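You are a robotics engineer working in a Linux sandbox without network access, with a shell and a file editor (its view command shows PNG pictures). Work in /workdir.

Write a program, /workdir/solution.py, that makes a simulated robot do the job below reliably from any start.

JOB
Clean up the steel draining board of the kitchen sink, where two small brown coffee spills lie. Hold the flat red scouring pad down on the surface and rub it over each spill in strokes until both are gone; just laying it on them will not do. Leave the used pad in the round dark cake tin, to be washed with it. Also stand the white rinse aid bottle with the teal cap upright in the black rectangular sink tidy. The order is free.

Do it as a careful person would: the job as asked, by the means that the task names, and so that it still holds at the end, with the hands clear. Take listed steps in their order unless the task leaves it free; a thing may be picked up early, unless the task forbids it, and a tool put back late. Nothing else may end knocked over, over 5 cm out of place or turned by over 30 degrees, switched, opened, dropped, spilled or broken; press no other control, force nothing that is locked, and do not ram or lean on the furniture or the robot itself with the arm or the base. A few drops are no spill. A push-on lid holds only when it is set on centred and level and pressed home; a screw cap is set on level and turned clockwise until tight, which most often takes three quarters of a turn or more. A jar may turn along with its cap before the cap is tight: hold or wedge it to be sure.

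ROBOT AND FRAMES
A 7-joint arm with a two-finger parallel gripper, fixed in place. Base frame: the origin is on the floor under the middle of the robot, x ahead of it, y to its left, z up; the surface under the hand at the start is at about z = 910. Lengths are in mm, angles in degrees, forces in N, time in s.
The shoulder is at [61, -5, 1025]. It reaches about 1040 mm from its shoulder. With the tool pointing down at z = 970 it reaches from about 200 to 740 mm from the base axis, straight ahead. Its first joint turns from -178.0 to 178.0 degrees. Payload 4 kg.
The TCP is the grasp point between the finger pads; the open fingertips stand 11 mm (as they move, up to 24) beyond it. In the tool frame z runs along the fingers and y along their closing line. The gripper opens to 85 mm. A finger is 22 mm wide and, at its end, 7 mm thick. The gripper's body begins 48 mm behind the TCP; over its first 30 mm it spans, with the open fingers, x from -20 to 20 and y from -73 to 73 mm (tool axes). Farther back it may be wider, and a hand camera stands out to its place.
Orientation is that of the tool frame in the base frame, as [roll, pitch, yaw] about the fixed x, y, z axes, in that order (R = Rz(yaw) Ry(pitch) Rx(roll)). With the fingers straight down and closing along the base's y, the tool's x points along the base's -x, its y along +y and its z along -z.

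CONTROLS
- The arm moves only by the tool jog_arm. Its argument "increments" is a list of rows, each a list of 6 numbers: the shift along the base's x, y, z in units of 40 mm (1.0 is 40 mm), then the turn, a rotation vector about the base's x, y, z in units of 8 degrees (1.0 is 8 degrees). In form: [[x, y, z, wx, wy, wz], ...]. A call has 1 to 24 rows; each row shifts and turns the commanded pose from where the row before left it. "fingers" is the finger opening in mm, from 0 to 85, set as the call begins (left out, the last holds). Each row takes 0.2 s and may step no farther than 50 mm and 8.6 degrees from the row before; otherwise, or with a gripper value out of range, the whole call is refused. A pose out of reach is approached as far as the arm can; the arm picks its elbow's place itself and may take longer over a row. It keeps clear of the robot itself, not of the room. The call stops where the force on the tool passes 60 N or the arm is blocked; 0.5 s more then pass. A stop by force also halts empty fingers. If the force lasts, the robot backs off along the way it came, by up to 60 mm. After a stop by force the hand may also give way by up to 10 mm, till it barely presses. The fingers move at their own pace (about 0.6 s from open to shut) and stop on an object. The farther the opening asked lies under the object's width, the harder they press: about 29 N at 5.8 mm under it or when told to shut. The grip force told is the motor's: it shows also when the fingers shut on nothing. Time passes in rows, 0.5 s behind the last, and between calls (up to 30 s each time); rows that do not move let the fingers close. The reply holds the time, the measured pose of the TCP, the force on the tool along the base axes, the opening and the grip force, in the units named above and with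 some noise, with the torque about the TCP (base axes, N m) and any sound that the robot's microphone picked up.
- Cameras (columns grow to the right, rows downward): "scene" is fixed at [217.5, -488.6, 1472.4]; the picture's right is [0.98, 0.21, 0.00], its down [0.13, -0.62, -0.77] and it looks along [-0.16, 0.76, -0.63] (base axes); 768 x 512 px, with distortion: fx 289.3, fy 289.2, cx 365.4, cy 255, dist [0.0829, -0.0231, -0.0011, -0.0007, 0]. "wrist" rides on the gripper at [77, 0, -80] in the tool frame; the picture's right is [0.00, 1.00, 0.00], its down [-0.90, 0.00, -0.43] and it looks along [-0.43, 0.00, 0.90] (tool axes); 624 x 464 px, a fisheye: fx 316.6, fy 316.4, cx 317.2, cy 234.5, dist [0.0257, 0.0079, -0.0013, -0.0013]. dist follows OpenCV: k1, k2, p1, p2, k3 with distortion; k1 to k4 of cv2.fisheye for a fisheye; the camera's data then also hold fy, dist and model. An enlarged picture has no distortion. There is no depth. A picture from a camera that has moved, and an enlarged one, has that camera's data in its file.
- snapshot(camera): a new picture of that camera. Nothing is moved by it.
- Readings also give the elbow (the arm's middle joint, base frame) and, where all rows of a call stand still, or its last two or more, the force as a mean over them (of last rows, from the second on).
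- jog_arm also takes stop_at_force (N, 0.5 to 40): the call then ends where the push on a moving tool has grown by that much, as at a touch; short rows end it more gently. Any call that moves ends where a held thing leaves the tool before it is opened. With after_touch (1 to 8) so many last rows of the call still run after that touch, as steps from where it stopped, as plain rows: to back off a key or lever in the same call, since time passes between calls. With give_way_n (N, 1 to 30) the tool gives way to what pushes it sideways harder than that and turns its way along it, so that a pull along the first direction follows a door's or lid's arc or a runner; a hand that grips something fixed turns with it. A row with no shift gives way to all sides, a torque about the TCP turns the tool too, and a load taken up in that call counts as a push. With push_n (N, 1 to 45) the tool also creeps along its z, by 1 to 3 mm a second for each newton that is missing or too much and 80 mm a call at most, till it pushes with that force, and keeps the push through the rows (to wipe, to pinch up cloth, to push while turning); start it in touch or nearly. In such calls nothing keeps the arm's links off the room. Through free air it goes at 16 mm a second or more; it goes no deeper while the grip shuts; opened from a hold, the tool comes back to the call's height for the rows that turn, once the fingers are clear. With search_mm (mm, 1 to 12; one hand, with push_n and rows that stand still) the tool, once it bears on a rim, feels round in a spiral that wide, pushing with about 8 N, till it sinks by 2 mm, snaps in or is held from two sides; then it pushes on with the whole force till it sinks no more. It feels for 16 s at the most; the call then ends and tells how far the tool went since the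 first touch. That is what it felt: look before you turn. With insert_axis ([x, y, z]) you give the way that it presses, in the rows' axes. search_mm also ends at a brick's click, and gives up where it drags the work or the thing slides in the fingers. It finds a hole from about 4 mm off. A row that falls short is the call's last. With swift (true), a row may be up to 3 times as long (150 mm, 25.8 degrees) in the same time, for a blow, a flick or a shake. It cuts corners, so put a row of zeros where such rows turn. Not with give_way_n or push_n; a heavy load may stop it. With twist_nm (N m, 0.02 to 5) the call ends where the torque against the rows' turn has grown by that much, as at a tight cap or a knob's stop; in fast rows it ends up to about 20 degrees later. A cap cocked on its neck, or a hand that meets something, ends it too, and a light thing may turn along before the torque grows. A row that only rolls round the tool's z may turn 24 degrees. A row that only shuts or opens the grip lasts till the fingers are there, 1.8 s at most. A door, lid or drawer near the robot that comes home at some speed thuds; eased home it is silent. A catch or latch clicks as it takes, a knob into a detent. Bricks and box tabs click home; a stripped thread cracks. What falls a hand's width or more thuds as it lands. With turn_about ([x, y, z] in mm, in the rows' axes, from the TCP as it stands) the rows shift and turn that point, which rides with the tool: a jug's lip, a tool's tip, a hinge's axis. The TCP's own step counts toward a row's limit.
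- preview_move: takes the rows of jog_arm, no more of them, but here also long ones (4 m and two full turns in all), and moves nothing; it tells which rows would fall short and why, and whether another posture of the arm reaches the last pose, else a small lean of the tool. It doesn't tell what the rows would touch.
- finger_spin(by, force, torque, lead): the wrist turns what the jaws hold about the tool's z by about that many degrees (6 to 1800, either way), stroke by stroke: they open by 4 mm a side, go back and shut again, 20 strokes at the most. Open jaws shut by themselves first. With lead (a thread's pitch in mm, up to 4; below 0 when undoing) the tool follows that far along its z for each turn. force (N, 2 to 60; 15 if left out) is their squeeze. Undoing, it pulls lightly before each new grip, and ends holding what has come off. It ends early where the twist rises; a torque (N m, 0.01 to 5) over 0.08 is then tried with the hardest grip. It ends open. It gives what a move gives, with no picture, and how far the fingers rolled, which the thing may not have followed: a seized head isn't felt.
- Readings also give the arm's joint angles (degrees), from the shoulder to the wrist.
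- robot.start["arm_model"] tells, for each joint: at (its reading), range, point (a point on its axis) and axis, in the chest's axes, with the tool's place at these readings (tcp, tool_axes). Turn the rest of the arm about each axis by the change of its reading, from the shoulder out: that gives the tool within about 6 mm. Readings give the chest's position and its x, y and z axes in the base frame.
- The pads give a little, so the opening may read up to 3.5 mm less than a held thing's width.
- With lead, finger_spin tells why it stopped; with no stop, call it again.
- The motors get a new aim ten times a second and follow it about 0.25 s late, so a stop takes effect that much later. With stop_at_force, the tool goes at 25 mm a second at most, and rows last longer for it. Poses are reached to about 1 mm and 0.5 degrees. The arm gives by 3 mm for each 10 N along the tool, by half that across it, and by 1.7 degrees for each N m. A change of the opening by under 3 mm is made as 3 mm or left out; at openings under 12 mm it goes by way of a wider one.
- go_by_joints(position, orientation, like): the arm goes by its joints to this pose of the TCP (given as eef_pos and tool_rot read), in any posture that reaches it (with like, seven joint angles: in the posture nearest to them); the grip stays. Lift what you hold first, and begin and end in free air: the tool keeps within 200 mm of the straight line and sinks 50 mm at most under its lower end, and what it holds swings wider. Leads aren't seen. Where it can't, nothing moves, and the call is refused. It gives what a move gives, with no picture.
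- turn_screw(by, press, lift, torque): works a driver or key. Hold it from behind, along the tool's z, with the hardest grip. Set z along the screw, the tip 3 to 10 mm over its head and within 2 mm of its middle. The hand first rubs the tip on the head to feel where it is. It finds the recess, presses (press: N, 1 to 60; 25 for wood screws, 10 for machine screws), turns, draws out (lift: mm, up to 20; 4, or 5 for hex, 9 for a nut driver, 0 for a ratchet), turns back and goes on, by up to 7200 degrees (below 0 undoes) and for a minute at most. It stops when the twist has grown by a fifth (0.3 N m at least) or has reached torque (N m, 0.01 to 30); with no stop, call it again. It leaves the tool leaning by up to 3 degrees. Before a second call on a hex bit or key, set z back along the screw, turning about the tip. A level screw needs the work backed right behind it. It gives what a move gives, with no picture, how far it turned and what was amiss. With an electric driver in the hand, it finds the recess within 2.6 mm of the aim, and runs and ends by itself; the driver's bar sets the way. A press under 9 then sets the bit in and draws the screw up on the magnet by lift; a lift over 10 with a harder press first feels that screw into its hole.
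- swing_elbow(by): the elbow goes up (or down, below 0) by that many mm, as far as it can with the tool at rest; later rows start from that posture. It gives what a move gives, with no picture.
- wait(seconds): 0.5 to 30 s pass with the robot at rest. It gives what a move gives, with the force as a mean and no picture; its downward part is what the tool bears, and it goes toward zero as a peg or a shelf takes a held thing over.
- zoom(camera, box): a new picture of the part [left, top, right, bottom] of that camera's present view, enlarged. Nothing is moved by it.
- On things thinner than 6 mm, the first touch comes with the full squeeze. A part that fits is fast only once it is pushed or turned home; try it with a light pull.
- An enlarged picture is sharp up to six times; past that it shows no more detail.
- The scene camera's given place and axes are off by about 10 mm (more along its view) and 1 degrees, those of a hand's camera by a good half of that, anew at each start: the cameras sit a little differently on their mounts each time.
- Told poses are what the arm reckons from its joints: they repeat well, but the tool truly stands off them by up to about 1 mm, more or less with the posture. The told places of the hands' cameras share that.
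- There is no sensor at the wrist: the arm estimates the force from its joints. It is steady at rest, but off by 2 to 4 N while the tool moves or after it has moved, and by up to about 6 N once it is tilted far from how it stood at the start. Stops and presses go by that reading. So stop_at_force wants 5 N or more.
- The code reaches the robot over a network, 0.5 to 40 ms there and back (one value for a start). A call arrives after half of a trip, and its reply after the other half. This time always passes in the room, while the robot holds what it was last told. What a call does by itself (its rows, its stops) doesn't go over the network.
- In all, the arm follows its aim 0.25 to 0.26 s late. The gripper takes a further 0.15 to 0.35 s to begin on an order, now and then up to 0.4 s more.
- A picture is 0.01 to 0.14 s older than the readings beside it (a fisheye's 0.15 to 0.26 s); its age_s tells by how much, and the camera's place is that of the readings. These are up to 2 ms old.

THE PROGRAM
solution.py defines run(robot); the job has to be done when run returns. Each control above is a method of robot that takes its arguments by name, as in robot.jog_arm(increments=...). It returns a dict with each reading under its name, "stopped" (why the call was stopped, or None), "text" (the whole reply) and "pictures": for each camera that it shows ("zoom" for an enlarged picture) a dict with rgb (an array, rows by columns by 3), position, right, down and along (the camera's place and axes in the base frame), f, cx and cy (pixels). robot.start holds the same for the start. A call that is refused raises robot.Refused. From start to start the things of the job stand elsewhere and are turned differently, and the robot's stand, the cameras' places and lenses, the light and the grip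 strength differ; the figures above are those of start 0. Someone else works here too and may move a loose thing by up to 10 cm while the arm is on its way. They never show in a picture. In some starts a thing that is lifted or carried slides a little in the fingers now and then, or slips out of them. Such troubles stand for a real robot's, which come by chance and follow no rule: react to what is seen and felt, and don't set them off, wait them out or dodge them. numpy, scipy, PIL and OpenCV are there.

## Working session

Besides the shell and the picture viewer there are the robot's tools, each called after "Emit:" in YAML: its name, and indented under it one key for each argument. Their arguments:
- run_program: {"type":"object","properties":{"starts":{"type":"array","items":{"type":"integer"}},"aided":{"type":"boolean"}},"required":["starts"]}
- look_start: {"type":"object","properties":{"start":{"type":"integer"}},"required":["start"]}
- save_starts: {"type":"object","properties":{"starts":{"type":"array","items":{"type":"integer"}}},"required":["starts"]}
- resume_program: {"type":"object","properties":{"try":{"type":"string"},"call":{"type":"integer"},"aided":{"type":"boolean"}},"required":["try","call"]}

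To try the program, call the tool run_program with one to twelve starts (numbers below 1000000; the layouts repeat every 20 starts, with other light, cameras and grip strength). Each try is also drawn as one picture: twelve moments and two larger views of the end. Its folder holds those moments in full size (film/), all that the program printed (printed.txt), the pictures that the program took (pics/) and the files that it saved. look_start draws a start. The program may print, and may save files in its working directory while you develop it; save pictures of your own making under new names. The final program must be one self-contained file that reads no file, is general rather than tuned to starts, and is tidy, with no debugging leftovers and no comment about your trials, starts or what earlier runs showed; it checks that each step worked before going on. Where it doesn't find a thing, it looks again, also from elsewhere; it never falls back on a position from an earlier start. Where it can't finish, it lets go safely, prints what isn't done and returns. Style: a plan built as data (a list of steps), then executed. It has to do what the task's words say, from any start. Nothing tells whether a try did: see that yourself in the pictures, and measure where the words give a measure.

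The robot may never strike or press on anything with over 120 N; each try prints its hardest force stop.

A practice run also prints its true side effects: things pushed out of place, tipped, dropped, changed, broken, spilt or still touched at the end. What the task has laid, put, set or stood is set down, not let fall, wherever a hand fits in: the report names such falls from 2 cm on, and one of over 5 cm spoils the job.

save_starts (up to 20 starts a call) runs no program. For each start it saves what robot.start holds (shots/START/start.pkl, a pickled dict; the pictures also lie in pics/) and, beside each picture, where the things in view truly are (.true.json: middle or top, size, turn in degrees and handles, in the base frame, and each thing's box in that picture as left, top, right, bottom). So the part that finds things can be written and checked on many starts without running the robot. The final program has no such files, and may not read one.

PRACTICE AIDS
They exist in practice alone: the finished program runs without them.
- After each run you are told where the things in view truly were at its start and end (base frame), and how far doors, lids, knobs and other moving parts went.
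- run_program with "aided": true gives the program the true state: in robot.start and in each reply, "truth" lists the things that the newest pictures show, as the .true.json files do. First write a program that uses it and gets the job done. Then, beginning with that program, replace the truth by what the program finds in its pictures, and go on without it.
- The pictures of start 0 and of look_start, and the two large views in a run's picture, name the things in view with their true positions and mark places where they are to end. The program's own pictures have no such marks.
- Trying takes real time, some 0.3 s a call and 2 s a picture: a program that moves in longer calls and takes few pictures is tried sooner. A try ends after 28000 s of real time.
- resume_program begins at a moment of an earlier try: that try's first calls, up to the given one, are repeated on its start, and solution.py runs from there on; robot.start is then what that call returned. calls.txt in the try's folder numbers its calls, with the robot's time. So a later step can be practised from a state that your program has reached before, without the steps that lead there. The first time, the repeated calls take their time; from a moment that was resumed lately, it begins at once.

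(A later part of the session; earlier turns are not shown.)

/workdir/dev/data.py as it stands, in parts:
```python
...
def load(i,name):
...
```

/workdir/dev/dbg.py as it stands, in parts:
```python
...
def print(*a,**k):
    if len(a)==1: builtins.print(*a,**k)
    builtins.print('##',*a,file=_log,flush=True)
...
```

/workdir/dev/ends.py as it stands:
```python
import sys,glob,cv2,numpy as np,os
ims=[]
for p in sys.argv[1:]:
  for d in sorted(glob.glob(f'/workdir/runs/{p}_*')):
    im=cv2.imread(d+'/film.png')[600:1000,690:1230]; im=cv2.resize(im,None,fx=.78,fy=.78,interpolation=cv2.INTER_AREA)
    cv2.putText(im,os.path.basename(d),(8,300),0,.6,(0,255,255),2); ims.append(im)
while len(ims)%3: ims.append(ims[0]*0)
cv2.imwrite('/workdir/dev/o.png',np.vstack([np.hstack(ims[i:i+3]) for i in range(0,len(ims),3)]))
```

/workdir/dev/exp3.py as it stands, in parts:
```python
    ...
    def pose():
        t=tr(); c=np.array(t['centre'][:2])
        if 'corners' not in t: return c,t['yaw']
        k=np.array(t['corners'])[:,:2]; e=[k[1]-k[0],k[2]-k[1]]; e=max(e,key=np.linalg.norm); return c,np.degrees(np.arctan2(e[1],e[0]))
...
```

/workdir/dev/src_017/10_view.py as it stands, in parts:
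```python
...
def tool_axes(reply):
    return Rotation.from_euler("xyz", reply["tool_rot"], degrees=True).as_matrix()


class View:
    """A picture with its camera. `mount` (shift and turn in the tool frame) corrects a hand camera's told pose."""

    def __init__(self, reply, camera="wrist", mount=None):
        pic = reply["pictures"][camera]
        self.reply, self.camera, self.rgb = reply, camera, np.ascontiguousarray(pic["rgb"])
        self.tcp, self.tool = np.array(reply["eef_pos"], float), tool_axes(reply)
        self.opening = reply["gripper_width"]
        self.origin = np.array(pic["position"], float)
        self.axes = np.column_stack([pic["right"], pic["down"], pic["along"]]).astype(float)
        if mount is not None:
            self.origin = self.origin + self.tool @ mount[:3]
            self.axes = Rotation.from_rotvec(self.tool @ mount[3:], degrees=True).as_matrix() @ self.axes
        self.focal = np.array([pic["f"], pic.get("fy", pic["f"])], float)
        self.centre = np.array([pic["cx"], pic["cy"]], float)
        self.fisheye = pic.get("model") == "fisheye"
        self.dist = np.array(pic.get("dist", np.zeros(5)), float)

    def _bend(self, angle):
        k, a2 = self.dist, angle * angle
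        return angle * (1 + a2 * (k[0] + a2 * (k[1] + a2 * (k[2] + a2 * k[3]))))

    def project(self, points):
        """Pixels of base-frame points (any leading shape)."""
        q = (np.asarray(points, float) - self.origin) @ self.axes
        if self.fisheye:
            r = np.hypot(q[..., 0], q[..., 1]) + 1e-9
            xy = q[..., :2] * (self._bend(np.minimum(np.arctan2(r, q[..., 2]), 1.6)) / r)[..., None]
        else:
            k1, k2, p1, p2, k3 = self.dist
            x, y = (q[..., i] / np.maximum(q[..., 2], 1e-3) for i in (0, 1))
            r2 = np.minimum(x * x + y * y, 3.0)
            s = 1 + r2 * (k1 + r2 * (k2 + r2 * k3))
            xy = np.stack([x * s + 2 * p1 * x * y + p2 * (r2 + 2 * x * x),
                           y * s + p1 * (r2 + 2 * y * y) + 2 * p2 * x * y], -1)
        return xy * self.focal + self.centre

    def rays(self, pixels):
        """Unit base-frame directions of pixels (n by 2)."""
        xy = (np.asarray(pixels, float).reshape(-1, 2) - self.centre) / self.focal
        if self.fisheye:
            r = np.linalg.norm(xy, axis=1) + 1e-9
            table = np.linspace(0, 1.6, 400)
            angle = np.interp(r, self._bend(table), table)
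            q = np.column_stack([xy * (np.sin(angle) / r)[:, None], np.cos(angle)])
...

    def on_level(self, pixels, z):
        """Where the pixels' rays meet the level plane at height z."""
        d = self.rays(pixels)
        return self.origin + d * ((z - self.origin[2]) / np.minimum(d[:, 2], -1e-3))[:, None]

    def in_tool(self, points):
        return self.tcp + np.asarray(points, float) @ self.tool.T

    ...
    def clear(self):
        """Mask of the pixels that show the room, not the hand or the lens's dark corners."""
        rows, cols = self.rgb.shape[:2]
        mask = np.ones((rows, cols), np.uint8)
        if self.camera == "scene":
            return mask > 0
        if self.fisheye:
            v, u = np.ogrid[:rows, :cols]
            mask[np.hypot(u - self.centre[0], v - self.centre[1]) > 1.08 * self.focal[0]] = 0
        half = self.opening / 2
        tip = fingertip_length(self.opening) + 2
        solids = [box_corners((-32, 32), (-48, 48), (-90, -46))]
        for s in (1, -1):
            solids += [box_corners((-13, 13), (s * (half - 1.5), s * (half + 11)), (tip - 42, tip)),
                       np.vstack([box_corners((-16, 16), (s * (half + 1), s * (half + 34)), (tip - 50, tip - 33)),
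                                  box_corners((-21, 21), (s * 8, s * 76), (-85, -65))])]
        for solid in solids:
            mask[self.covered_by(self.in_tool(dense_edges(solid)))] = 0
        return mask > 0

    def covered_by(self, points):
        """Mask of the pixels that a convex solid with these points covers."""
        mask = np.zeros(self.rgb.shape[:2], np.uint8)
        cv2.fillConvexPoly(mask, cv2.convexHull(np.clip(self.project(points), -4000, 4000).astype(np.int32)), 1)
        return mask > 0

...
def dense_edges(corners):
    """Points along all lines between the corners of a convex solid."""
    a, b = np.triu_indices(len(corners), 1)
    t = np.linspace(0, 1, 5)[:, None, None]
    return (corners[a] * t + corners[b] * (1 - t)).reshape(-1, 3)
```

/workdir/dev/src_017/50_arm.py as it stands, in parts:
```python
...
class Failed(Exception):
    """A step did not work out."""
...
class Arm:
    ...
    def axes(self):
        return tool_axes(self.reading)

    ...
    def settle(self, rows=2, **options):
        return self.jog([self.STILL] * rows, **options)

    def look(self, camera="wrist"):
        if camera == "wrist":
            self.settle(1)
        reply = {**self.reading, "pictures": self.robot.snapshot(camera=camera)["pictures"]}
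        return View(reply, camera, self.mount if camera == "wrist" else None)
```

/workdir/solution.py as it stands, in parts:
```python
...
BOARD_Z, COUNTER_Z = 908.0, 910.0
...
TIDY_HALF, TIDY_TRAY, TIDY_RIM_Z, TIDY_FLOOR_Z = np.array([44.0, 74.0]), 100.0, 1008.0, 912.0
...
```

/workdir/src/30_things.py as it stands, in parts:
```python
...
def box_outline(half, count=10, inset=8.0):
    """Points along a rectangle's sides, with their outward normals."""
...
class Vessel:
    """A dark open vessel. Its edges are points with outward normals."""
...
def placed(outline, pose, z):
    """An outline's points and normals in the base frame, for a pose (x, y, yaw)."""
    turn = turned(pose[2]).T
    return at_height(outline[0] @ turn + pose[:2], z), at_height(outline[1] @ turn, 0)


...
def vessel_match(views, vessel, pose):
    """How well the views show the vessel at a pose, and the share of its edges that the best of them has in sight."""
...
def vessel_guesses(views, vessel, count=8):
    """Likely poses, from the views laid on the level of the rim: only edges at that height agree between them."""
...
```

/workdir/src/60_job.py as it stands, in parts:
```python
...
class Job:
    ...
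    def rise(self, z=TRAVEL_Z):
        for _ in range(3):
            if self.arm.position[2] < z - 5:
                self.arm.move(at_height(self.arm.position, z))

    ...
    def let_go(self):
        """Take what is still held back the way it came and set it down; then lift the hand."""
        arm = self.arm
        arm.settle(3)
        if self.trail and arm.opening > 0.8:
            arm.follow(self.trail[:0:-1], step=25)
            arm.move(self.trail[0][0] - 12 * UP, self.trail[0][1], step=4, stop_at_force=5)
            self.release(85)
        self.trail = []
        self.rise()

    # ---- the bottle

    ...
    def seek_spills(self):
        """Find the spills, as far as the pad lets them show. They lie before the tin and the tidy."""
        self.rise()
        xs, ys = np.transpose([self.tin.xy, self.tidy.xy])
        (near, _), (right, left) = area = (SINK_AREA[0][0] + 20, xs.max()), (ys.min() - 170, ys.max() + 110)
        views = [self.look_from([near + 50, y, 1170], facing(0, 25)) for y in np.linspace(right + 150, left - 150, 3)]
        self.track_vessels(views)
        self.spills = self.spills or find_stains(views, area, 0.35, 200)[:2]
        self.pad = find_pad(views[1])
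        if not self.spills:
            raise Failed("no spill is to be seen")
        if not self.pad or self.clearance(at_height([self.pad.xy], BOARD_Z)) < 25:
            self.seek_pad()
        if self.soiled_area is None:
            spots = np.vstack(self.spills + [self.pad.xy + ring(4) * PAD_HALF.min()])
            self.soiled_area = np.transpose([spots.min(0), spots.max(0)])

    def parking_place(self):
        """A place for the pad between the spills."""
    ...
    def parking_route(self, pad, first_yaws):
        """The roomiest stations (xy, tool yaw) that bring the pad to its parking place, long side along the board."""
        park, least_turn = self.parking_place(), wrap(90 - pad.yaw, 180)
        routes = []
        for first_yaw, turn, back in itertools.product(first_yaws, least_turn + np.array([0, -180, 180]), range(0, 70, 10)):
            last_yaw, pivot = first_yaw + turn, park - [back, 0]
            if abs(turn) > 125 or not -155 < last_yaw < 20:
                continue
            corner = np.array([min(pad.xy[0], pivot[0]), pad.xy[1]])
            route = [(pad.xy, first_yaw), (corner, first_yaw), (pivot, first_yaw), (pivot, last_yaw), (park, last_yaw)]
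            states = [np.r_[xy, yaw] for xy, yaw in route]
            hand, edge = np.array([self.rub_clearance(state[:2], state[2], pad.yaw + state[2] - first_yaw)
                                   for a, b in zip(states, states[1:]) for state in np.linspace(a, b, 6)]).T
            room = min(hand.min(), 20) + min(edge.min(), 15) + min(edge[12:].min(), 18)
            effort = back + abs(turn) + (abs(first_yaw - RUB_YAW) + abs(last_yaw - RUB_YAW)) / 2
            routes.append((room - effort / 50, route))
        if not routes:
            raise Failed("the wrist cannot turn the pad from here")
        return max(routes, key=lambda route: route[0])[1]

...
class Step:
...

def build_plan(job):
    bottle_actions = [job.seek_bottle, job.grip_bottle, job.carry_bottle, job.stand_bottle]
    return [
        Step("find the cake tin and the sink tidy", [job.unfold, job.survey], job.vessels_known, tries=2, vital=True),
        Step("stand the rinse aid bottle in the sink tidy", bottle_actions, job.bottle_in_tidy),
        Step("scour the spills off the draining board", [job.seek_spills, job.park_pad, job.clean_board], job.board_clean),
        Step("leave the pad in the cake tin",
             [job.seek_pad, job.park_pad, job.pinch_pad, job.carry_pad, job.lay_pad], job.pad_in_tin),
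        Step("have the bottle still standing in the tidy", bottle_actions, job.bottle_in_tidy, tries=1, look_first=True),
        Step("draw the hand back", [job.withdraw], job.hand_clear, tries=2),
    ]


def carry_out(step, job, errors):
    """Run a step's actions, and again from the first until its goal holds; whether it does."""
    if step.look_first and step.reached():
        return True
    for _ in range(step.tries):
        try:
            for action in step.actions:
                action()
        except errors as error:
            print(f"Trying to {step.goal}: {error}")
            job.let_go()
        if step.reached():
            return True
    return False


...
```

```bash
cd /workdir && awk 'length>120{print FILENAME": "FNR": "length": "$0}' src/*.py; python3 - <<'EOF'
import ast,re,glob
s=''.join(open(f).read() for f in sorted(glob.glob('/workdir/src/*.py')))
t=ast.parse(s)
names=set()
for n in ast.walk(t):
    if isinstance(n,(ast.FunctionDef,ast.ClassDef)): names.add(n.name)
    if isinstance(n,ast.Name) and isinstance(n.ctx,ast.Store): names.add(n.id)
    if isinstance(n,ast.Attribute) and isinstance(n.ctx,ast.Store): names.add(n.attr)
    if isinstance(n,ast.arg): names.add(n.arg)
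print([n for n in names if len(re.findall(r'\b'+n+r'\b',s))<2])
# unused locals
for f in ast.walk(t):
    if isinstance(f,ast.FunctionDef):
        st={n.id for n in ast.walk(f) if isinstance(n,ast.Name) and isinstance(n.ctx,ast.Store)}|{a.arg for a in f.args.args}
        ld={n.id for n in ast.walk(f) if isinstance(n,ast.Name) and isinstance(n.ctx,ast.Load)}
        u=st-ld-{'_','self'}
        if u: print(f.name,u)
EOF
grep -n "camera" src/*.py | cut -c1-150
```

```text
src/30_things.py: 69: 123: TIDY = Vessel(box_outline(TIDY_HALF - 1.5, 12), box_outline(TIDY_HALF - 1.5, 6), TIDY_RIM_Z, tuple(range(0, 180, 6)), 0.45)
src/30_things.py: 79: 122:     """For points on level edges: how clearly an outline of something dark runs there, or any edge, and which are seen."""
src/30_things.py: 91: 121:     points, normals = np.concatenate([placed(vessel.rim, pose, vessel.rim_z), placed(vessel.foot, pose, BOARD_Z + 3)], 1)
src/30_things.py: 139: 121:     poses = sorted(np.array(vessel_guesses(views, vessel)), key=lambda pose: -np.prod(vessel_match(views, vessel, pose)))
src/60_job.py: 305: 124:         for first_yaw, turn, back in itertools.product(first_yaws, least_turn + np.array([0, -180, 180]), range(0, 70, 10)):
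src/60_job.py: 442: 123:         Step("scour the spills off the draining board", [job.seek_spills, job.park_pad, job.clean_board], job.board_clean),
src/60_job.py: 445: 121:         Step("have the bottle still standing in the tidy", bottle_actions, job.bottle_in_tidy, tries=1, look_first=True),
[]
src/10_view.py:1:# ---------------------------------------------------------------- cameras
src/10_view.py:8:    """A picture with its camera. `mount` (shift and turn in the tool frame) corrects a hand camera's told pose."""
src/10_view.py:10:    def __init__(self, reply, camera="wrist", mount=None):
src/10_view.py:11:        pic = reply["pictures"][camera]
src/10_view.py:12:        self.reply, self.camera, self.rgb = reply, camera, np.ascontiguousarray(pic["rgb"])
src/10_view.py:70:        if self.camera == "scene":
src/20_mount.py:23:    """The hand camera's mounting error, from where the open fingers show in several pictures."""
src/50_arm.py:10:    """Tool axes: fingers down, then leaning by `tilt` towards the heading `yaw`; the camera leads unless rolled."""
src/50_arm.py:29:    """Points on the outside of the hand: fingers, knuckles, camera and wrist."""
src/50_arm.py:106:    def look(self, camera="wrist"):
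src/50_arm.py:107:        if camera == "wrist":
src/50_arm.py:109:        reply = {**self.reading, "pictures": self.robot.snapshot(camera=camera)["pictures"]}
src/50_arm.py:110:        return View(reply, camera, self.mount if camera == "wrist" else None)
src/60_job.py:9:RUB_YAW = -90.0                    # the hand over the pad: fingers one behind the other, camera to the right
src/60_job.py:44:        """Bring the hand over the sink with its camera leading, so that the last joint can turn both ways."""
src/60_job.py:54:        """Calibrate the hand camera, then find the tin and the tidy."""
```

```bash
cd /workdir && python3 - <<'EOF'
import glob,json,collections,pickle
c=collections.Counter()
for d in sorted(glob.glob('runs/*')):
    fs=sorted(glob.glob(d+'/pics/*wrist.json'))
    if fs:
        j=json.load(open(fs[-1])); c[(j.get('model'),len(j.get('dist',[])))]+=1
print(c)
c=collections.Counter()
for f in glob.glob('shots/*/start.pkl'):
    p=pickle.load(open(f,'rb'))['pictures']['wrist']; c[(p.get('model'),p['rgb'].shape,round(p['f'],-1))]+=1
print(c)
EOF
grep -n "look(" src/*.py | grep -v "look()" 
```

```text
Counter({('fisheye', 4): 91})
Counter({('fisheye', (464, 624, 3), 320.0): 20})
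src/50_arm.py:106:    def look(self, camera="wrist"):
```

```bash
cd /workdir && python3 - <<'EOF'
def edit(p,pairs):
    s=open(p).read()
    for a,b in pairs:
        assert s.count(a)==1,(p,a,s.count(a))
        s=s.replace(a,b)
    open(p,'w').write(s)
s=open('src/10_view.py').read()
a=s.index('class View:'); b=s.index('    def on_level')
s=s[:a]+'''class View:
    """A picture of the hand's fisheye camera. `mount` (shift and turn in the tool frame) corrects its told pose."""

    def __init__(self, reply, mount=None):
        pic = reply["pictures"]["wrist"]
        self.reply, self.rgb = reply, np.ascontiguousarray(pic["rgb"])
        self.tcp, self.tool = np.array(reply["eef_pos"], float), tool_axes(reply)
        self.opening = reply["gripper_width"]
        self.origin = np.array(pic["position"], float)
        self.axes = np.column_stack([pic["right"], pic["down"], pic["along"]]).astype(float)
        if mount is not None:
            self.origin = self.origin + self.tool @ mount[:3]
            self.axes = Rotation.from_rotvec(self.tool @ mount[3:], degrees=True).as_matrix() @ self.axes
        self.focal = np.array([pic["f"], pic["fy"]], float)
        self.centre = np.array([pic["cx"], pic["cy"]], float)
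        self.dist = np.array(pic["dist"], float)

    def _bend(self, angle):
        k, a2 = self.dist, angle * angle
        return angle * (1 + a2 * (k[0] + a2 * (k[1] + a2 * (k[2] + a2 * k[3]))))

    def project(self, points):
        """Pixels of base-frame points (any leading shape)."""
        q = (np.asarray(points, float) - self.origin) @ self.axes
        r = np.hypot(q[..., 0], q[..., 1]) + 1e-9
        xy = q[..., :2] * (self._bend(np.minimum(np.arctan2(r, q[..., 2]), 1.6)) / r)[..., None]
        return xy * self.focal + self.centre

    def rays(self, pixels):
        """Unit base-frame directions of pixels (n by 2)."""
        xy = (np.asarray(pixels, float).reshape(-1, 2) - self.centre) / self.focal
        r = np.linalg.norm(xy, axis=1) + 1e-9
        table = np.linspace(0, 1.6, 400)
        angle = np.interp(r, self._bend(table), table)
        return np.column_stack([xy * (np.sin(angle) / r)[:, None], np.cos(angle)]) @ self.axes.T

'''+s[b:]
open('src/10_view.py','w').write(s)
edit('src/10_view.py',[('''        rows, cols = self.rgb.shape[:2]
        mask = np.ones((rows, cols), np.uint8)
        if self.camera == "scene":
            return mask > 0
        if self.fisheye:
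            v, u = np.ogrid[:rows, :cols]
            mask[np.hypot(u - self.centre[0], v - self.centre[1]) > 1.08 * self.focal[0]] = 0
''','''        v, u = np.indices(self.rgb.shape[:2])
        mask = np.hypot(u - self.centre[0], v - self.centre[1]) <= 1.08 * self.focal[0]
'''),('''            mask[self.covered_by(self.in_tool(dense_edges(solid)))] = 0
        return mask > 0
''','''            mask &= ~self.covered_by(self.in_tool(dense_edges(solid)))
        return mask
'''),('---------------------------------------------------------------- cameras','---------------------------------------------------------------- the hand camera')])
edit('src/50_arm.py',[('''    def look(self, camera="wrist"):
        if camera == "wrist":
            self.settle(1)
        reply = {**self.reading, "pictures": self.robot.snapshot(camera=camera)["pictures"]}
        return View(reply, camera, self.mount if camera == "wrist" else None)
''','''    def look(self):
        self.settle(1)
        return View({**self.reading, "pictures": self.robot.snapshot(camera="wrist")["pictures"]}, self.mount)
''')])
edit('src/30_things.py',[
('''TIDY = Vessel(box_outline(TIDY_HALF - 1.5, 12), box_outline(TIDY_HALF - 1.5, 6), TIDY_RIM_Z, tuple(range(0, 180, 6)), 0.45)''',
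'''TIDY = Vessel(box_outline(TIDY_HALF - 1.5, 12), box_outline(TIDY_HALF - 1.5, 6), TIDY_RIM_Z,
              tuple(range(0, 180, 6)), 0.45)'''),
('''"""For points on level edges: how clearly an outline of something dark runs there, or any edge, and which are seen."""''',
'''"""For points on level edges: how clearly a dark thing's outline runs there, or any edge, and which are seen."""'''),
('''    points, normals = np.concatenate([placed(vessel.rim, pose, vessel.rim_z), placed(vessel.foot, pose, BOARD_Z + 3)], 1)
''','''    rim, foot = placed(vessel.rim, pose, vessel.rim_z), placed(vessel.foot, pose, BOARD_Z + 3)
    points, normals = np.concatenate([rim, foot], 1)
'''),
('''    poses = sorted(np.array(vessel_guesses(views, vessel)), key=lambda pose: -np.prod(vessel_match(views, vessel, pose)))
''','''    guesses = np.array(vessel_guesses(views, vessel))
    poses = sorted(guesses, key=lambda pose: -np.prod(vessel_match(views, vessel, pose)))
''')])
s=open('src/60_job.py').read()
a=s.index('def build_plan'); b=s.index('def carry_out')
s=s[:a]+'''def build_plan(job):
    bottle_actions = [job.seek_bottle, job.grip_bottle, job.carry_bottle, job.stand_bottle]
    spill_actions = [job.seek_spills, job.park_pad, job.clean_board]
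    pad_actions = [job.seek_pad, job.park_pad, job.pinch_pad, job.carry_pad, job.lay_pad]
    return [
        Step("find the cake tin and the sink tidy", [job.unfold, job.survey], job.vessels_known, tries=2, vital=True),
        Step("stand the rinse aid bottle in the sink tidy", bottle_actions, job.bottle_in_tidy),
        Step("scour the spills off the draining board", spill_actions, job.board_clean),
        Step("leave the pad in the cake tin", pad_actions, job.pad_in_tin),
        Step("see that the bare board is clean", [job.inspect_board], job.board_clean, tries=1),
        Step("see that the bottle stands in the tidy", bottle_actions, job.bottle_in_tidy, tries=1, look_first=True),
        Step("draw the hand back", [job.withdraw], job.hand_clear, tries=2),
    ]


'''+s[b:]
open('src/60_job.py','w').write(s)
edit('src/60_job.py',[('''        routes = []
        for first_yaw, turn, back in itertools.product(first_yaws, least_turn + np.array([0, -180, 180]), range(0, 70, 10)):
''','''        routes, turns = [], least_turn + np.array([0, -180, 180])
        for first_yaw, turn, back in itertools.product(first_yaws, turns, range(0, 70, 10)):
'''),
('''        self.rise()
        (near, far), (right, left) = self.soiled_area
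''','''        if self.soiled_area is None:
            raise Failed("the spills have not been found")
        self.rise()
        (near, far), (right, left) = self.soiled_area
''')])
EOF
awk 'length>120{print FILENAME": "FNR": "length": "$0}' src/*.py; cat src/*.py > solution.py; python3 -m py_compile solution.py; wc -l solution.py; sed -n 1,40p solution.py
```

```text
1078 solution.py
"""Scour two spills off a draining board, leave the pad in the cake tin, stand the rinse aid in the sink tidy.

Lengths are in mm, angles in degrees, forces in N; positions are in the robot's base frame.
"""
import functools
import itertools
from dataclasses import dataclass

import cv2
import numpy as np
from scipy import ndimage, optimize
from scipy.spatial.transform import Rotation

# Heights of the work surfaces and sizes of the things.
BOARD_Z, COUNTER_Z = 908.0, 910.0
PAD_HALF, PAD_THICK = np.array([75.0, 50.0]), 9.0
TIN_RADIUS, TIN_RIM_Z, TIN_FLOOR_Z = 105.0, 984.0, 914.0
TIDY_HALF, TIDY_TRAY, TIDY_RIM_Z, TIDY_FLOOR_Z = np.array([44.0, 74.0]), 100.0, 1008.0, 912.0
BOTTLE_RADIUS, BOTTLE_HEIGHT, CAP_RADIUS, CAP_HEIGHT = 26.0, 171.0, 16.0, 16.0

# The arm: its shoulder, the length from wrist to TCP, and how far the wrist reaches with the elbow still bent.
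SHOULDER, HAND_LENGTH, WRIST_REACH = np.array([61.0, 0.0, 1025.0]), 310.0, 708.0
UP = np.array([0.0, 0.0, 1.0])
SINK_AREA = ((400.0, 940.0), (-300.0, 620.0))


# ---------------------------------------------------------------- the hand camera

def tool_axes(reply):
    return Rotation.from_euler("xyz", reply["tool_rot"], degrees=True).as_matrix()


class View:
    """A picture of the hand's fisheye camera. `mount` (shift and turn in the tool frame) corrects its told pose."""

    def __init__(self, reply, mount=None):
        pic = reply["pictures"]["wrist"]
        self.reply, self.rgb = reply, np.ascontiguousarray(pic["rgb"])
        self.tcp, self.tool = np.array(reply["eef_pos"], float), tool_axes(reply)
        self.opening = reply["gripper_width"]
```

Emit:
run_program:
  starts: [92,93,94,95,96,97,98,99,100,101,102,103]

```text
start 92: the program ran to its end; ended at 217 s after 162 calls; force stops 0; side effects: none; picture: runs/020_start92/film.png
truly, at the start (base frame, mm): rinse aid bottle middle [405.0, 465.0, 994.0], turned -147.0 degrees; scouring pad middle [508.0, 80.0, 913.0], turned 180.0 degrees; cake tin top [722.0, 289.0, 915.0], turned 180.0 degrees; sink tidy middle [701.0, 7.0, 958.0], turned -75.0 degrees; lid middle [405.0, 465.0, 1073.0], turned -147.0 degrees
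truly, at the end (base frame, mm): rinse aid bottle middle [694.0, 35.0, 996.0], turned 163.0 degrees; scouring pad middle [731.0, 294.0, 920.0]; cake tin top [722.0, 289.0, 915.0], turned 180.0 degrees; lid middle [694.0, 35.0, 1075.0], turned 163.0 degrees; sink tidy middle [701.0, 7.0, 958.0], turned -75.0 degrees; cake tin middle [722.0, 288.0, 949.0], turned 180.0 degrees; soap dispenser pump middle [862.0, -30.0, 1071.0], slid to -0.0 (shut 0.0, open 13.0); soap dispenser middle [862.0, -40.0, 981.0], turned -90.0 degrees
truly, parts that move: soap dispenser pump slides from 0 (shut) to 13 (open) mm: -0 at the start, -0 to -0 on the way, -0 at the end; kitchen sink tap spout turns from 0 (shut) to 60 (open) degrees: 0 at the start, 0 to 0 on the way, 0 at the end; kitchen window catch turns from 0 (shut) to 90 (open) degrees: 0 at the start, 0 to 0 on the way, 0 at the end
The job is done.

start 93: the program ran to its end; ended at 220 s after 162 calls; force stops 0; side effects: none; picture: runs/020_start93/film.png
truly, at the start (base frame, mm): rinse aid bottle middle [427.0, 529.0, 994.0], turned -57.0 degrees; scouring pad middle [560.0, 120.0, 913.0], turned -105.0 degrees; cake tin top [772.0, 339.0, 915.0], turned 180.0 degrees
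truly, at the end (base frame, mm): rinse aid bottle middle [778.0, 113.0, 996.0], turned -101.0 degrees; scouring pad middle [776.0, 342.0, 920.0]; cake tin top [765.0, 336.0, 915.0], turned -180.0 degrees; lid middle [778.0, 113.0, 1075.0], turned -101.0 degrees; sink tidy middle [767.0, 92.0, 958.0], turned -113.0 degrees; soap dispenser pump middle [912.0, 19.0, 1071.0], slid to -0.0 (shut 0.0, open 13.0); cake tin middle [765.0, 335.0, 949.0], turned -180.0 degrees
truly, parts that move: soap dispenser pump slides from 0 (shut) to 13 (open) mm: -0 at the start, -0 to -0 on the way, -0 at the end; kitchen sink tap spout turns from 0 (shut) to 60 (open) degrees: 0 at the start, 0 to 0 on the way, 0 at the end; kitchen window catch turns from 0 (shut) to 90 (open) degrees: 0 at the start, 0 to 0 on the way, 0 at the end
The job is done.

start 94: the program ran to its end; ended at 220 s after 162 calls; force stops 0; side effects: none; picture: runs/020_start94/film.png
truly, at the start (base frame, mm): rinse aid bottle middle [328.0, 518.0, 994.0], turned -142.0 degrees; sink tidy top [803.0, 100.0, 912.0], turned 174.0 degrees; scouring pad middle [558.0, 130.0, 913.0], turned 180.0 degrees; cake tin top [772.0, 339.0, 915.0], turned 180.0 degrees; lid middle [328.0, 518.0, 1073.0], turned -142.0 degrees
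truly, at the end (base frame, mm): rinse aid bottle middle [802.0, 98.0, 996.0], turned 163.0 degrees; scouring pad middle [780.0, 342.0, 920.0]; cake tin top [770.0, 338.0, 915.0], turned 180.0 degrees; lid middle [802.0, 98.0, 1075.0], turned 163.0 degrees; sink tidy middle [776.0, 102.0, 958.0], turned 174.0 degrees; soap dispenser pump middle [912.0, 19.0, 1071.0], slid to -0.0 (shut 0.0, open 13.0); cake tin middle [770.0, 337.0, 949.0], turned 180.0 degrees
truly, parts that move: soap dispenser pump slides from 0 (shut) to 13 (open) mm: -0 at the start, -0 to -0 on the way, -0 at the end; kitchen sink tap spout turns from 0 (shut) to 60 (open) degrees: 0 at the start, 0 to 0 on the way, 0 at the end
The job is done.

start 95: the program ran to its end; ended at 221 s after 162 calls; force stops 0; side effects: none; picture: runs/020_start95/film.png
truly, at the start (base frame, mm): rinse aid bottle middle [322.0, 460.0, 994.0], turned -79.0 degrees; scouring pad middle [515.0, 18.0, 913.0], turned 121.0 degrees; cake tin top [722.0, 239.0, 915.0], turned 180.0 degrees; lid middle [322.0, 460.0, 1073.0], turned -79.0 degrees; cake tin middle [722.0, 238.0, 949.0], turned 180.0 degrees; sink tidy middle [703.0, -25.0, 958.0], turned 164.0 degrees
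truly, at the end (base frame, mm): rinse aid bottle middle [725.0, -33.0, 996.0], turned -142.0 degrees; scouring pad middle [730.0, 243.0, 920.0]; cake tin top [722.0, 239.0, 915.0], turned 180.0 degrees; lid middle [725.0, -33.0, 1075.0], turned -142.0 degrees; cake tin middle [722.0, 238.0, 949.0], turned 180.0 degrees; sink tidy middle [703.0, -25.0, 958.0], turned 164.0 degrees; soap dispenser pump middle [862.0, -80.0, 1071.0], slid to -0.0 (shut 0.0, open 13.0)
truly, parts that move: soap dispenser pump slides from 0 (shut) to 13 (open) mm: -0 at the start, -0 to -0 on the way, -0 at the end; kitchen sink tap spout turns from 0 (shut) to 60 (open) degrees: 0 at the start, 0 to 0 on the way, 0 at the end; cutlery top drawer slides from 0 (shut) to 390 (open) mm: 0 at the start, 0 to 0 on the way, 0 at the end; kitchen window catch turns from 0 (shut) to 90 (open) degrees: 0 at the start, 0 to 0 on the way, 0 at the end; kitchen sink tap lever turns from 0 (shut) to 40 (open) degrees: -0 at the start, -0 to -0 on the way, -0 at the end
The job is done.

start 96: the program ran to its end; ended at 220 s after 162 calls; force stops 0; side effects: none; picture: runs/020_start96/film.png
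truly, at the start (base frame, mm): rinse aid bottle middle [528.0, 390.0, 994.0], turned -33.0 degrees; scouring pad middle [558.0, 80.0, 913.0], turned 180.0 degrees; cake tin top [772.0, 289.0, 915.0], turned 180.0 degrees; lid middle [528.0, 390.0, 1073.0], turned -33.0 degrees; sink tidy middle [750.0, 20.0, 958.0], turned -73.0 degrees; cake tin middle [772.0, 288.0, 949.0], turned 180.0 degrees
truly, at the end (base frame, mm): rinse aid bottle middle [740.0, 49.0, 996.0], turned -69.0 degrees; scouring pad middle [779.0, 291.0, 920.0]; cake tin top [770.0, 288.0, 915.0], turned 180.0 degrees; lid middle [740.0, 49.0, 1075.0], turned -69.0 degrees; sink tidy middle [750.0, 20.0, 958.0], turned -73.0 degrees; cake tin middle [770.0, 287.0, 949.0], turned 180.0 degrees; soap dispenser pump middle [912.0, -31.0, 1071.0], slid to -0.0 (shut 0.0, open 13.0)
truly, parts that move: soap dispenser pump slides from 0 (shut) to 13 (open) mm: -0 at the start, -0 to -0 on the way, -0 at the end; kitchen sink tap spout turns from 0 (shut) to 60 (open) degrees: 0 at the start, 0 to 0 on the way, 0 at the end; kitchen window catch turns from 0 (shut) to 90 (open) degrees: 0 at the start, 0 to 0 on the way, 0 at the end
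The job is done.

start 97: the program ran to its end; ended at 216 s after 162 calls; force stops 0; side effects: none; picture: runs/020_start97/film.png
truly, at the start (base frame, mm): rinse aid bottle middle [530.0, 454.0, 994.0], turned -100.0 degrees; scouring pad middle [517.0, 20.0, 913.0], turned 107.0 degrees; cake tin top [722.0, 239.0, 915.0], turned 180.0 degrees; sink tidy middle [705.0, -21.0, 958.0], turned 16.0 degrees
truly, at the end (base frame, mm): rinse aid bottle middle [678.0, -28.0, 996.0], turned -147.0 degrees; scouring pad middle [730.0, 242.0, 920.0]; cake tin top [722.0, 239.0, 915.0], turned 180.0 degrees; lid middle [678.0, -28.0, 1075.0], turned -147.0 degrees; cake tin middle [722.0, 238.0, 949.0], turned 180.0 degrees; sink tidy middle [705.0, -21.0, 958.0], turned 16.0 degrees; soap dispenser pump middle [862.0, -80.0, 1071.0], slid to -0.0 (shut 0.0, open 13.0)
truly, parts that move: soap dispenser pump slides from 0 (shut) to 13 (open) mm: -0 at the start, -0 to -0 on the way, -0 at the end; kitchen sink tap spout turns from 0 (shut) to 60 (open) degrees: 0 at the start, 0 to 0 on the way, 0 at the end; kitchen window catch turns from 0 (shut) to 90 (open) degrees: 0 at the start, 0 to 0 on the way, 0 at the end
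The job is done.

start 98: the program ran to its end; ended at 221 s after 161 calls; force stops 0; side effects: none; picture: runs/020_start98/film.png
truly, at the start (base frame, mm): rinse aid bottle middle [446.0, 463.0, 994.0], turned 43.0 degrees; scouring pad middle [508.0, 80.0, 913.0], turned 180.0 degrees; cake tin top [722.0, 289.0, 915.0], turned 180.0 degrees; sink tidy middle [692.0, 66.0, 958.0], turned -170.0 degrees
truly, at the end (base frame, mm): rinse aid bottle middle [719.0, 71.0, 996.0], turned 0.0 degrees; scouring pad middle [731.0, 293.0, 920.0]; cake tin top [722.0, 289.0, 915.0], turned 180.0 degrees; lid middle [719.0, 71.0, 1075.0], turned 0.0 degrees; sink tidy middle [692.0, 66.0, 958.0], turned -170.0 degrees; cake tin middle [722.0, 288.0, 949.0], turned 180.0 degrees; soap dispenser pump middle [862.0, -30.0, 1071.0], slid to -0.0 (shut 0.0, open 13.0); soap dispenser middle [862.0, -40.0, 981.0], turned -90.0 degrees
truly, parts that move: soap dispenser pump slides from 0 (shut) to 13 (open) mm: -0 at the start, -0 to -0 on the way, -0 at the end; kitchen sink tap spout turns from 0 (shut) to 60 (open) degrees: 0 at the start, 0 to 0 on the way, 0 at the end
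The job is done.

start 99: the program ran to its end; ended at 219 s after 162 calls; force stops 0; side effects: none; picture: runs/020_start99/film.png
truly, at the start (base frame, mm): rinse aid bottle middle [455.0, 624.0, 994.0], turned 157.0 degrees; sink tidy top [769.0, -58.0, 913.0], turned 173.0 degrees; scouring pad middle [490.0, 26.0, 913.0], turned -82.0 degrees; cake tin top [729.0, 171.0, 913.0], turned 90.0 degrees
truly, at the end (base frame, mm): rinse aid bottle middle [768.0, -61.0, 997.0], turned 95.0 degrees; scouring pad middle [737.0, 175.0, 918.0]; cake tin top [729.0, 171.0, 913.0], turned 90.0 degrees; lid middle [768.0, -63.0, 1077.0], turned 95.0 degrees; cake tin middle [729.0, 171.0, 947.0], turned 90.0 degrees; sink tidy middle [742.0, -55.0, 959.0], turned 173.0 degrees; soap dispenser pump middle [862.0, -80.0, 1071.0], slid to -0.0 (shut 0.0, open 13.0)
truly, parts that move: soap dispenser pump slides from 0 (shut) to 13 (open) mm: -0 at the start, -0 to -0 on the way, -0 at the end; kitchen sink tap spout turns from 0 (shut) to 60 (open) degrees: 0 at the start, 0 to 0 on the way, 0 at the end; kitchen window catch turns from 0 (shut) to 90 (open) degrees: 0 at the start, 0 to 0 on the way, 0 at the end; kitchen sink tap lever turns from 0 (shut) to 40 (open) degrees: -0 at the start, -0 to -0 on the way, -0 at the end
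The job is done.

start 100: the program ran to its end; ended at 219 s after 162 calls; force stops 0; side effects: none; picture: runs/020_start100/film.png
truly, at the start (base frame, mm): rinse aid bottle middle [334.0, 423.0, 994.0], turned 33.0 degrees; scouring pad middle [508.0, 30.0, 913.0], turned 180.0 degrees; cake tin top [722.0, 239.0, 915.0], turned 180.0 degrees; lid middle [334.0, 423.0, 1073.0], turned 33.0 degrees; cake tin middle [722.0, 238.0, 949.0], turned 180.0 degrees; sink tidy middle [695.0, 2.0, 958.0], turned 102.0 degrees
truly, at the end (base frame, mm): rinse aid bottle middle [699.0, -23.0, 996.0], turned -27.0 degrees; scouring pad middle [732.0, 243.0, 920.0]; cake tin top [722.0, 239.0, 915.0], turned 180.0 degrees; lid middle [699.0, -23.0, 1075.0], turned -27.0 degrees; cake tin middle [722.0, 238.0, 949.0], turned 180.0 degrees; sink tidy middle [695.0, 2.0, 958.0], turned 102.0 degrees; soap dispenser pump middle [862.0, -80.0, 1071.0], slid to -0.0 (shut 0.0, open 13.0)
truly, parts that move: soap dispenser pump slides from 0 (shut) to 13 (open) mm: -0 at the start, -0 to -0 on the way, -0 at the end; kitchen sink tap spout turns from 0 (shut) to 60 (open) degrees: 0 at the start, 0 to 0 on the way, 0 at the end; kitchen window catch turns from 0 (shut) to 90 (open) degrees: 0 at the start, 0 to 0 on the way, 0 at the end
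The job is done.

start 101: the program ran to its end; ended at 218 s after 162 calls; force stops 0; side effects: none; picture: runs/020_start101/film.png
truly, at the start (base frame, mm): rinse aid bottle middle [431.0, 540.0, 994.0], turned 141.0 degrees; scouring pad middle [508.0, 130.0, 913.0], turned 180.0 degrees; cake tin top [722.0, 339.0, 915.0], turned 180.0 degrees; kitchen sink tap spout middle [775.0, -287.0, 1182.0], turned to 0.0 degrees (shut 0.0, open 60.0)
truly, at the end (base frame, mm): rinse aid bottle middle [691.0, 75.0, 996.0], turned 92.0 degrees; scouring pad middle [726.0, 336.0, 920.0]; cake tin top [722.0, 339.0, 915.0], turned 180.0 degrees; lid middle [691.0, 75.0, 1075.0], turned 92.0 degrees; sink tidy middle [701.0, 102.0, 958.0], turned 68.0 degrees; soap dispenser pump middle [862.0, 20.0, 1071.0], slid to -0.0 (shut 0.0, open 13.0); cake tin middle [722.0, 338.0, 949.0], turned 180.0 degrees; soap dispenser middle [862.0, 10.0, 981.0], turned -90.0 degrees; lid middle [975.0, 0.0, 1215.0], turned -90.0 degrees; hand gel bottle middle [975.0, 0.0, 1166.0], turned -90.0 degrees
truly, parts that move: kitchen sink tap spout turns from 0 (shut) to 60 (open) degrees: 0 at the start, 0 to 0 on the way, 0 at the end; soap dispenser pump slides from 0 (shut) to 13 (open) mm: -0 at the start, -0 to -0 on the way, -0 at the end; kitchen window catch turns from 0 (shut) to 90 (open) degrees: 0 at the start, 0 to 0 on the way, 0 at the end
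The job is done.

start 102: the program ran to its end; ended at 224 s after 162 calls; force stops 0; side effects: none; picture: runs/020_start102/film.png
truly, at the start (base frame, mm): rinse aid bottle middle [440.0, 540.0, 994.0], turned -141.0 degrees; scouring pad middle [508.0, 80.0, 913.0], turned 180.0 degrees; cake tin top [722.0, 290.0, 915.0], turned 180.0 degrees; lid middle [440.0, 540.0, 1073.0], turned -141.0 degrees
truly, at the end (base frame, mm): rinse aid bottle middle [685.0, 38.0, 996.0], turned 167.0 degrees; scouring pad middle [730.0, 290.0, 920.0]; cake tin top [722.0, 290.0, 915.0], turned 180.0 degrees; lid middle [685.0, 38.0, 1075.0], turned 167.0 degrees; sink tidy middle [715.0, 47.0, 958.0], turned 18.0 degrees; cake tin middle [722.0, 288.0, 949.0], turned 180.0 degrees; soap dispenser pump middle [862.0, -30.0, 1071.0], slid to -0.0 (shut 0.0, open 13.0); soap dispenser middle [862.0, -40.0, 981.0], turned -90.0 degrees
truly, parts that move: soap dispenser pump slides from 0 (shut) to 13 (open) mm: -0 at the start, -0 to -0 on the way, -0 at the end; kitchen sink tap spout turns from 0 (shut) to 60 (open) degrees: 0 at the start, 0 to 0 on the way, 0 at the end
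The job is done.

start 103: the program ran to its end; ended at 226 s after 162 calls; force stops 0; side effects: none; picture: runs/020_start103/film.png
truly, at the start (base frame, mm): rinse aid bottle middle [256.0, 451.0, 994.0], turned 123.0 degrees; sink tidy top [735.0, 28.0, 912.0], turned -175.0 degrees; scouring pad middle [508.0, 80.0, 913.0], turned 180.0 degrees; cake tin top [722.0, 289.0, 915.0], turned 180.0 degrees; lid middle [256.0, 451.0, 1073.0], turned 123.0 degrees; sink tidy middle [708.0, 25.0, 958.0], turned -175.0 degrees
truly, at the end (base frame, mm): rinse aid bottle middle [732.0, 27.0, 996.0], turned 59.0 degrees; sink tidy top [735.0, 28.0, 912.0], turned -175.0 degrees; scouring pad middle [731.0, 293.0, 920.0]; cake tin top [721.0, 289.0, 915.0], turned 180.0 degrees; lid middle [732.0, 27.0, 1075.0], turned 59.0 degrees; sink tidy middle [708.0, 25.0, 958.0], turned -175.0 degrees; cake tin middle [721.0, 287.0, 949.0], turned 180.0 degrees; soap dispenser pump middle [862.0, -30.0, 1071.0], slid to -0.0 (shut 0.0, open 13.0); soap dispenser middle [862.0, -40.0, 981.0], turned -90.0 degrees
truly, parts that move: soap dispenser pump slides from 0 (shut) to 13 (open) mm: -0 at the start, -0 to -0 on the way, -0 at the end; kitchen sink tap spout turns from 0 (shut) to 60 (open) degrees: 0 at the start, 0 to 0 on the way, 0 at the end; kitchen sink tap lever turns from 0 (shut) to 40 (open) degrees: -0 at the start, -0 to -0 on the way, -0 at the end
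The job is done.
```

```bash
cd /workdir && cat src/*.py | cmp - solution.py && echo same; python3 dev/ends.py 020; ls runs/020_start92 runs/020_start92/pics | tail -30; python3 - <<'EOF'
import glob,cv2,numpy as np,os
ims=[]
for d in sorted(glob.glob('/workdir/runs/020_*')):
    fs=sorted(glob.glob(d+'/pics/*wrist.png'))
    im=cv2.imread(fs[-3]); im=cv2.resize(im,None,fx=.72,fy=.72,interpolation=cv2.INTER_AREA)
    cv2.putText(im,os.path.basename(d)+' '+os.path.basename(fs[-3])[:3],(8,320),0,.6,(0,255,255),2); ims.append(im)
cv2.imwrite('/workdir/dev/board.png',np.vstack([np.hstack(ims[i:i+3]) for i in range(0,12,3)]))
EOF
```

```text
same
117_wrist.json
117_wrist.png
125_wrist.json
125_wrist.png
132_wrist.json
132_wrist.png
135_wrist.json
135_wrist.png
138_wrist.json
138_wrist.png
143_wrist.json
143_wrist.png
147_wrist.json
147_wrist.png
150_wrist.json
150_wrist.png
154_wrist.json
154_wrist.png
162_wrist.json
162_wrist.png
174_wrist.json
174_wrist.png
177_wrist.json
177_wrist.png
180_wrist.json
180_wrist.png
183_wrist.json
183_wrist.png
188_wrist.json
188_wrist.png
```

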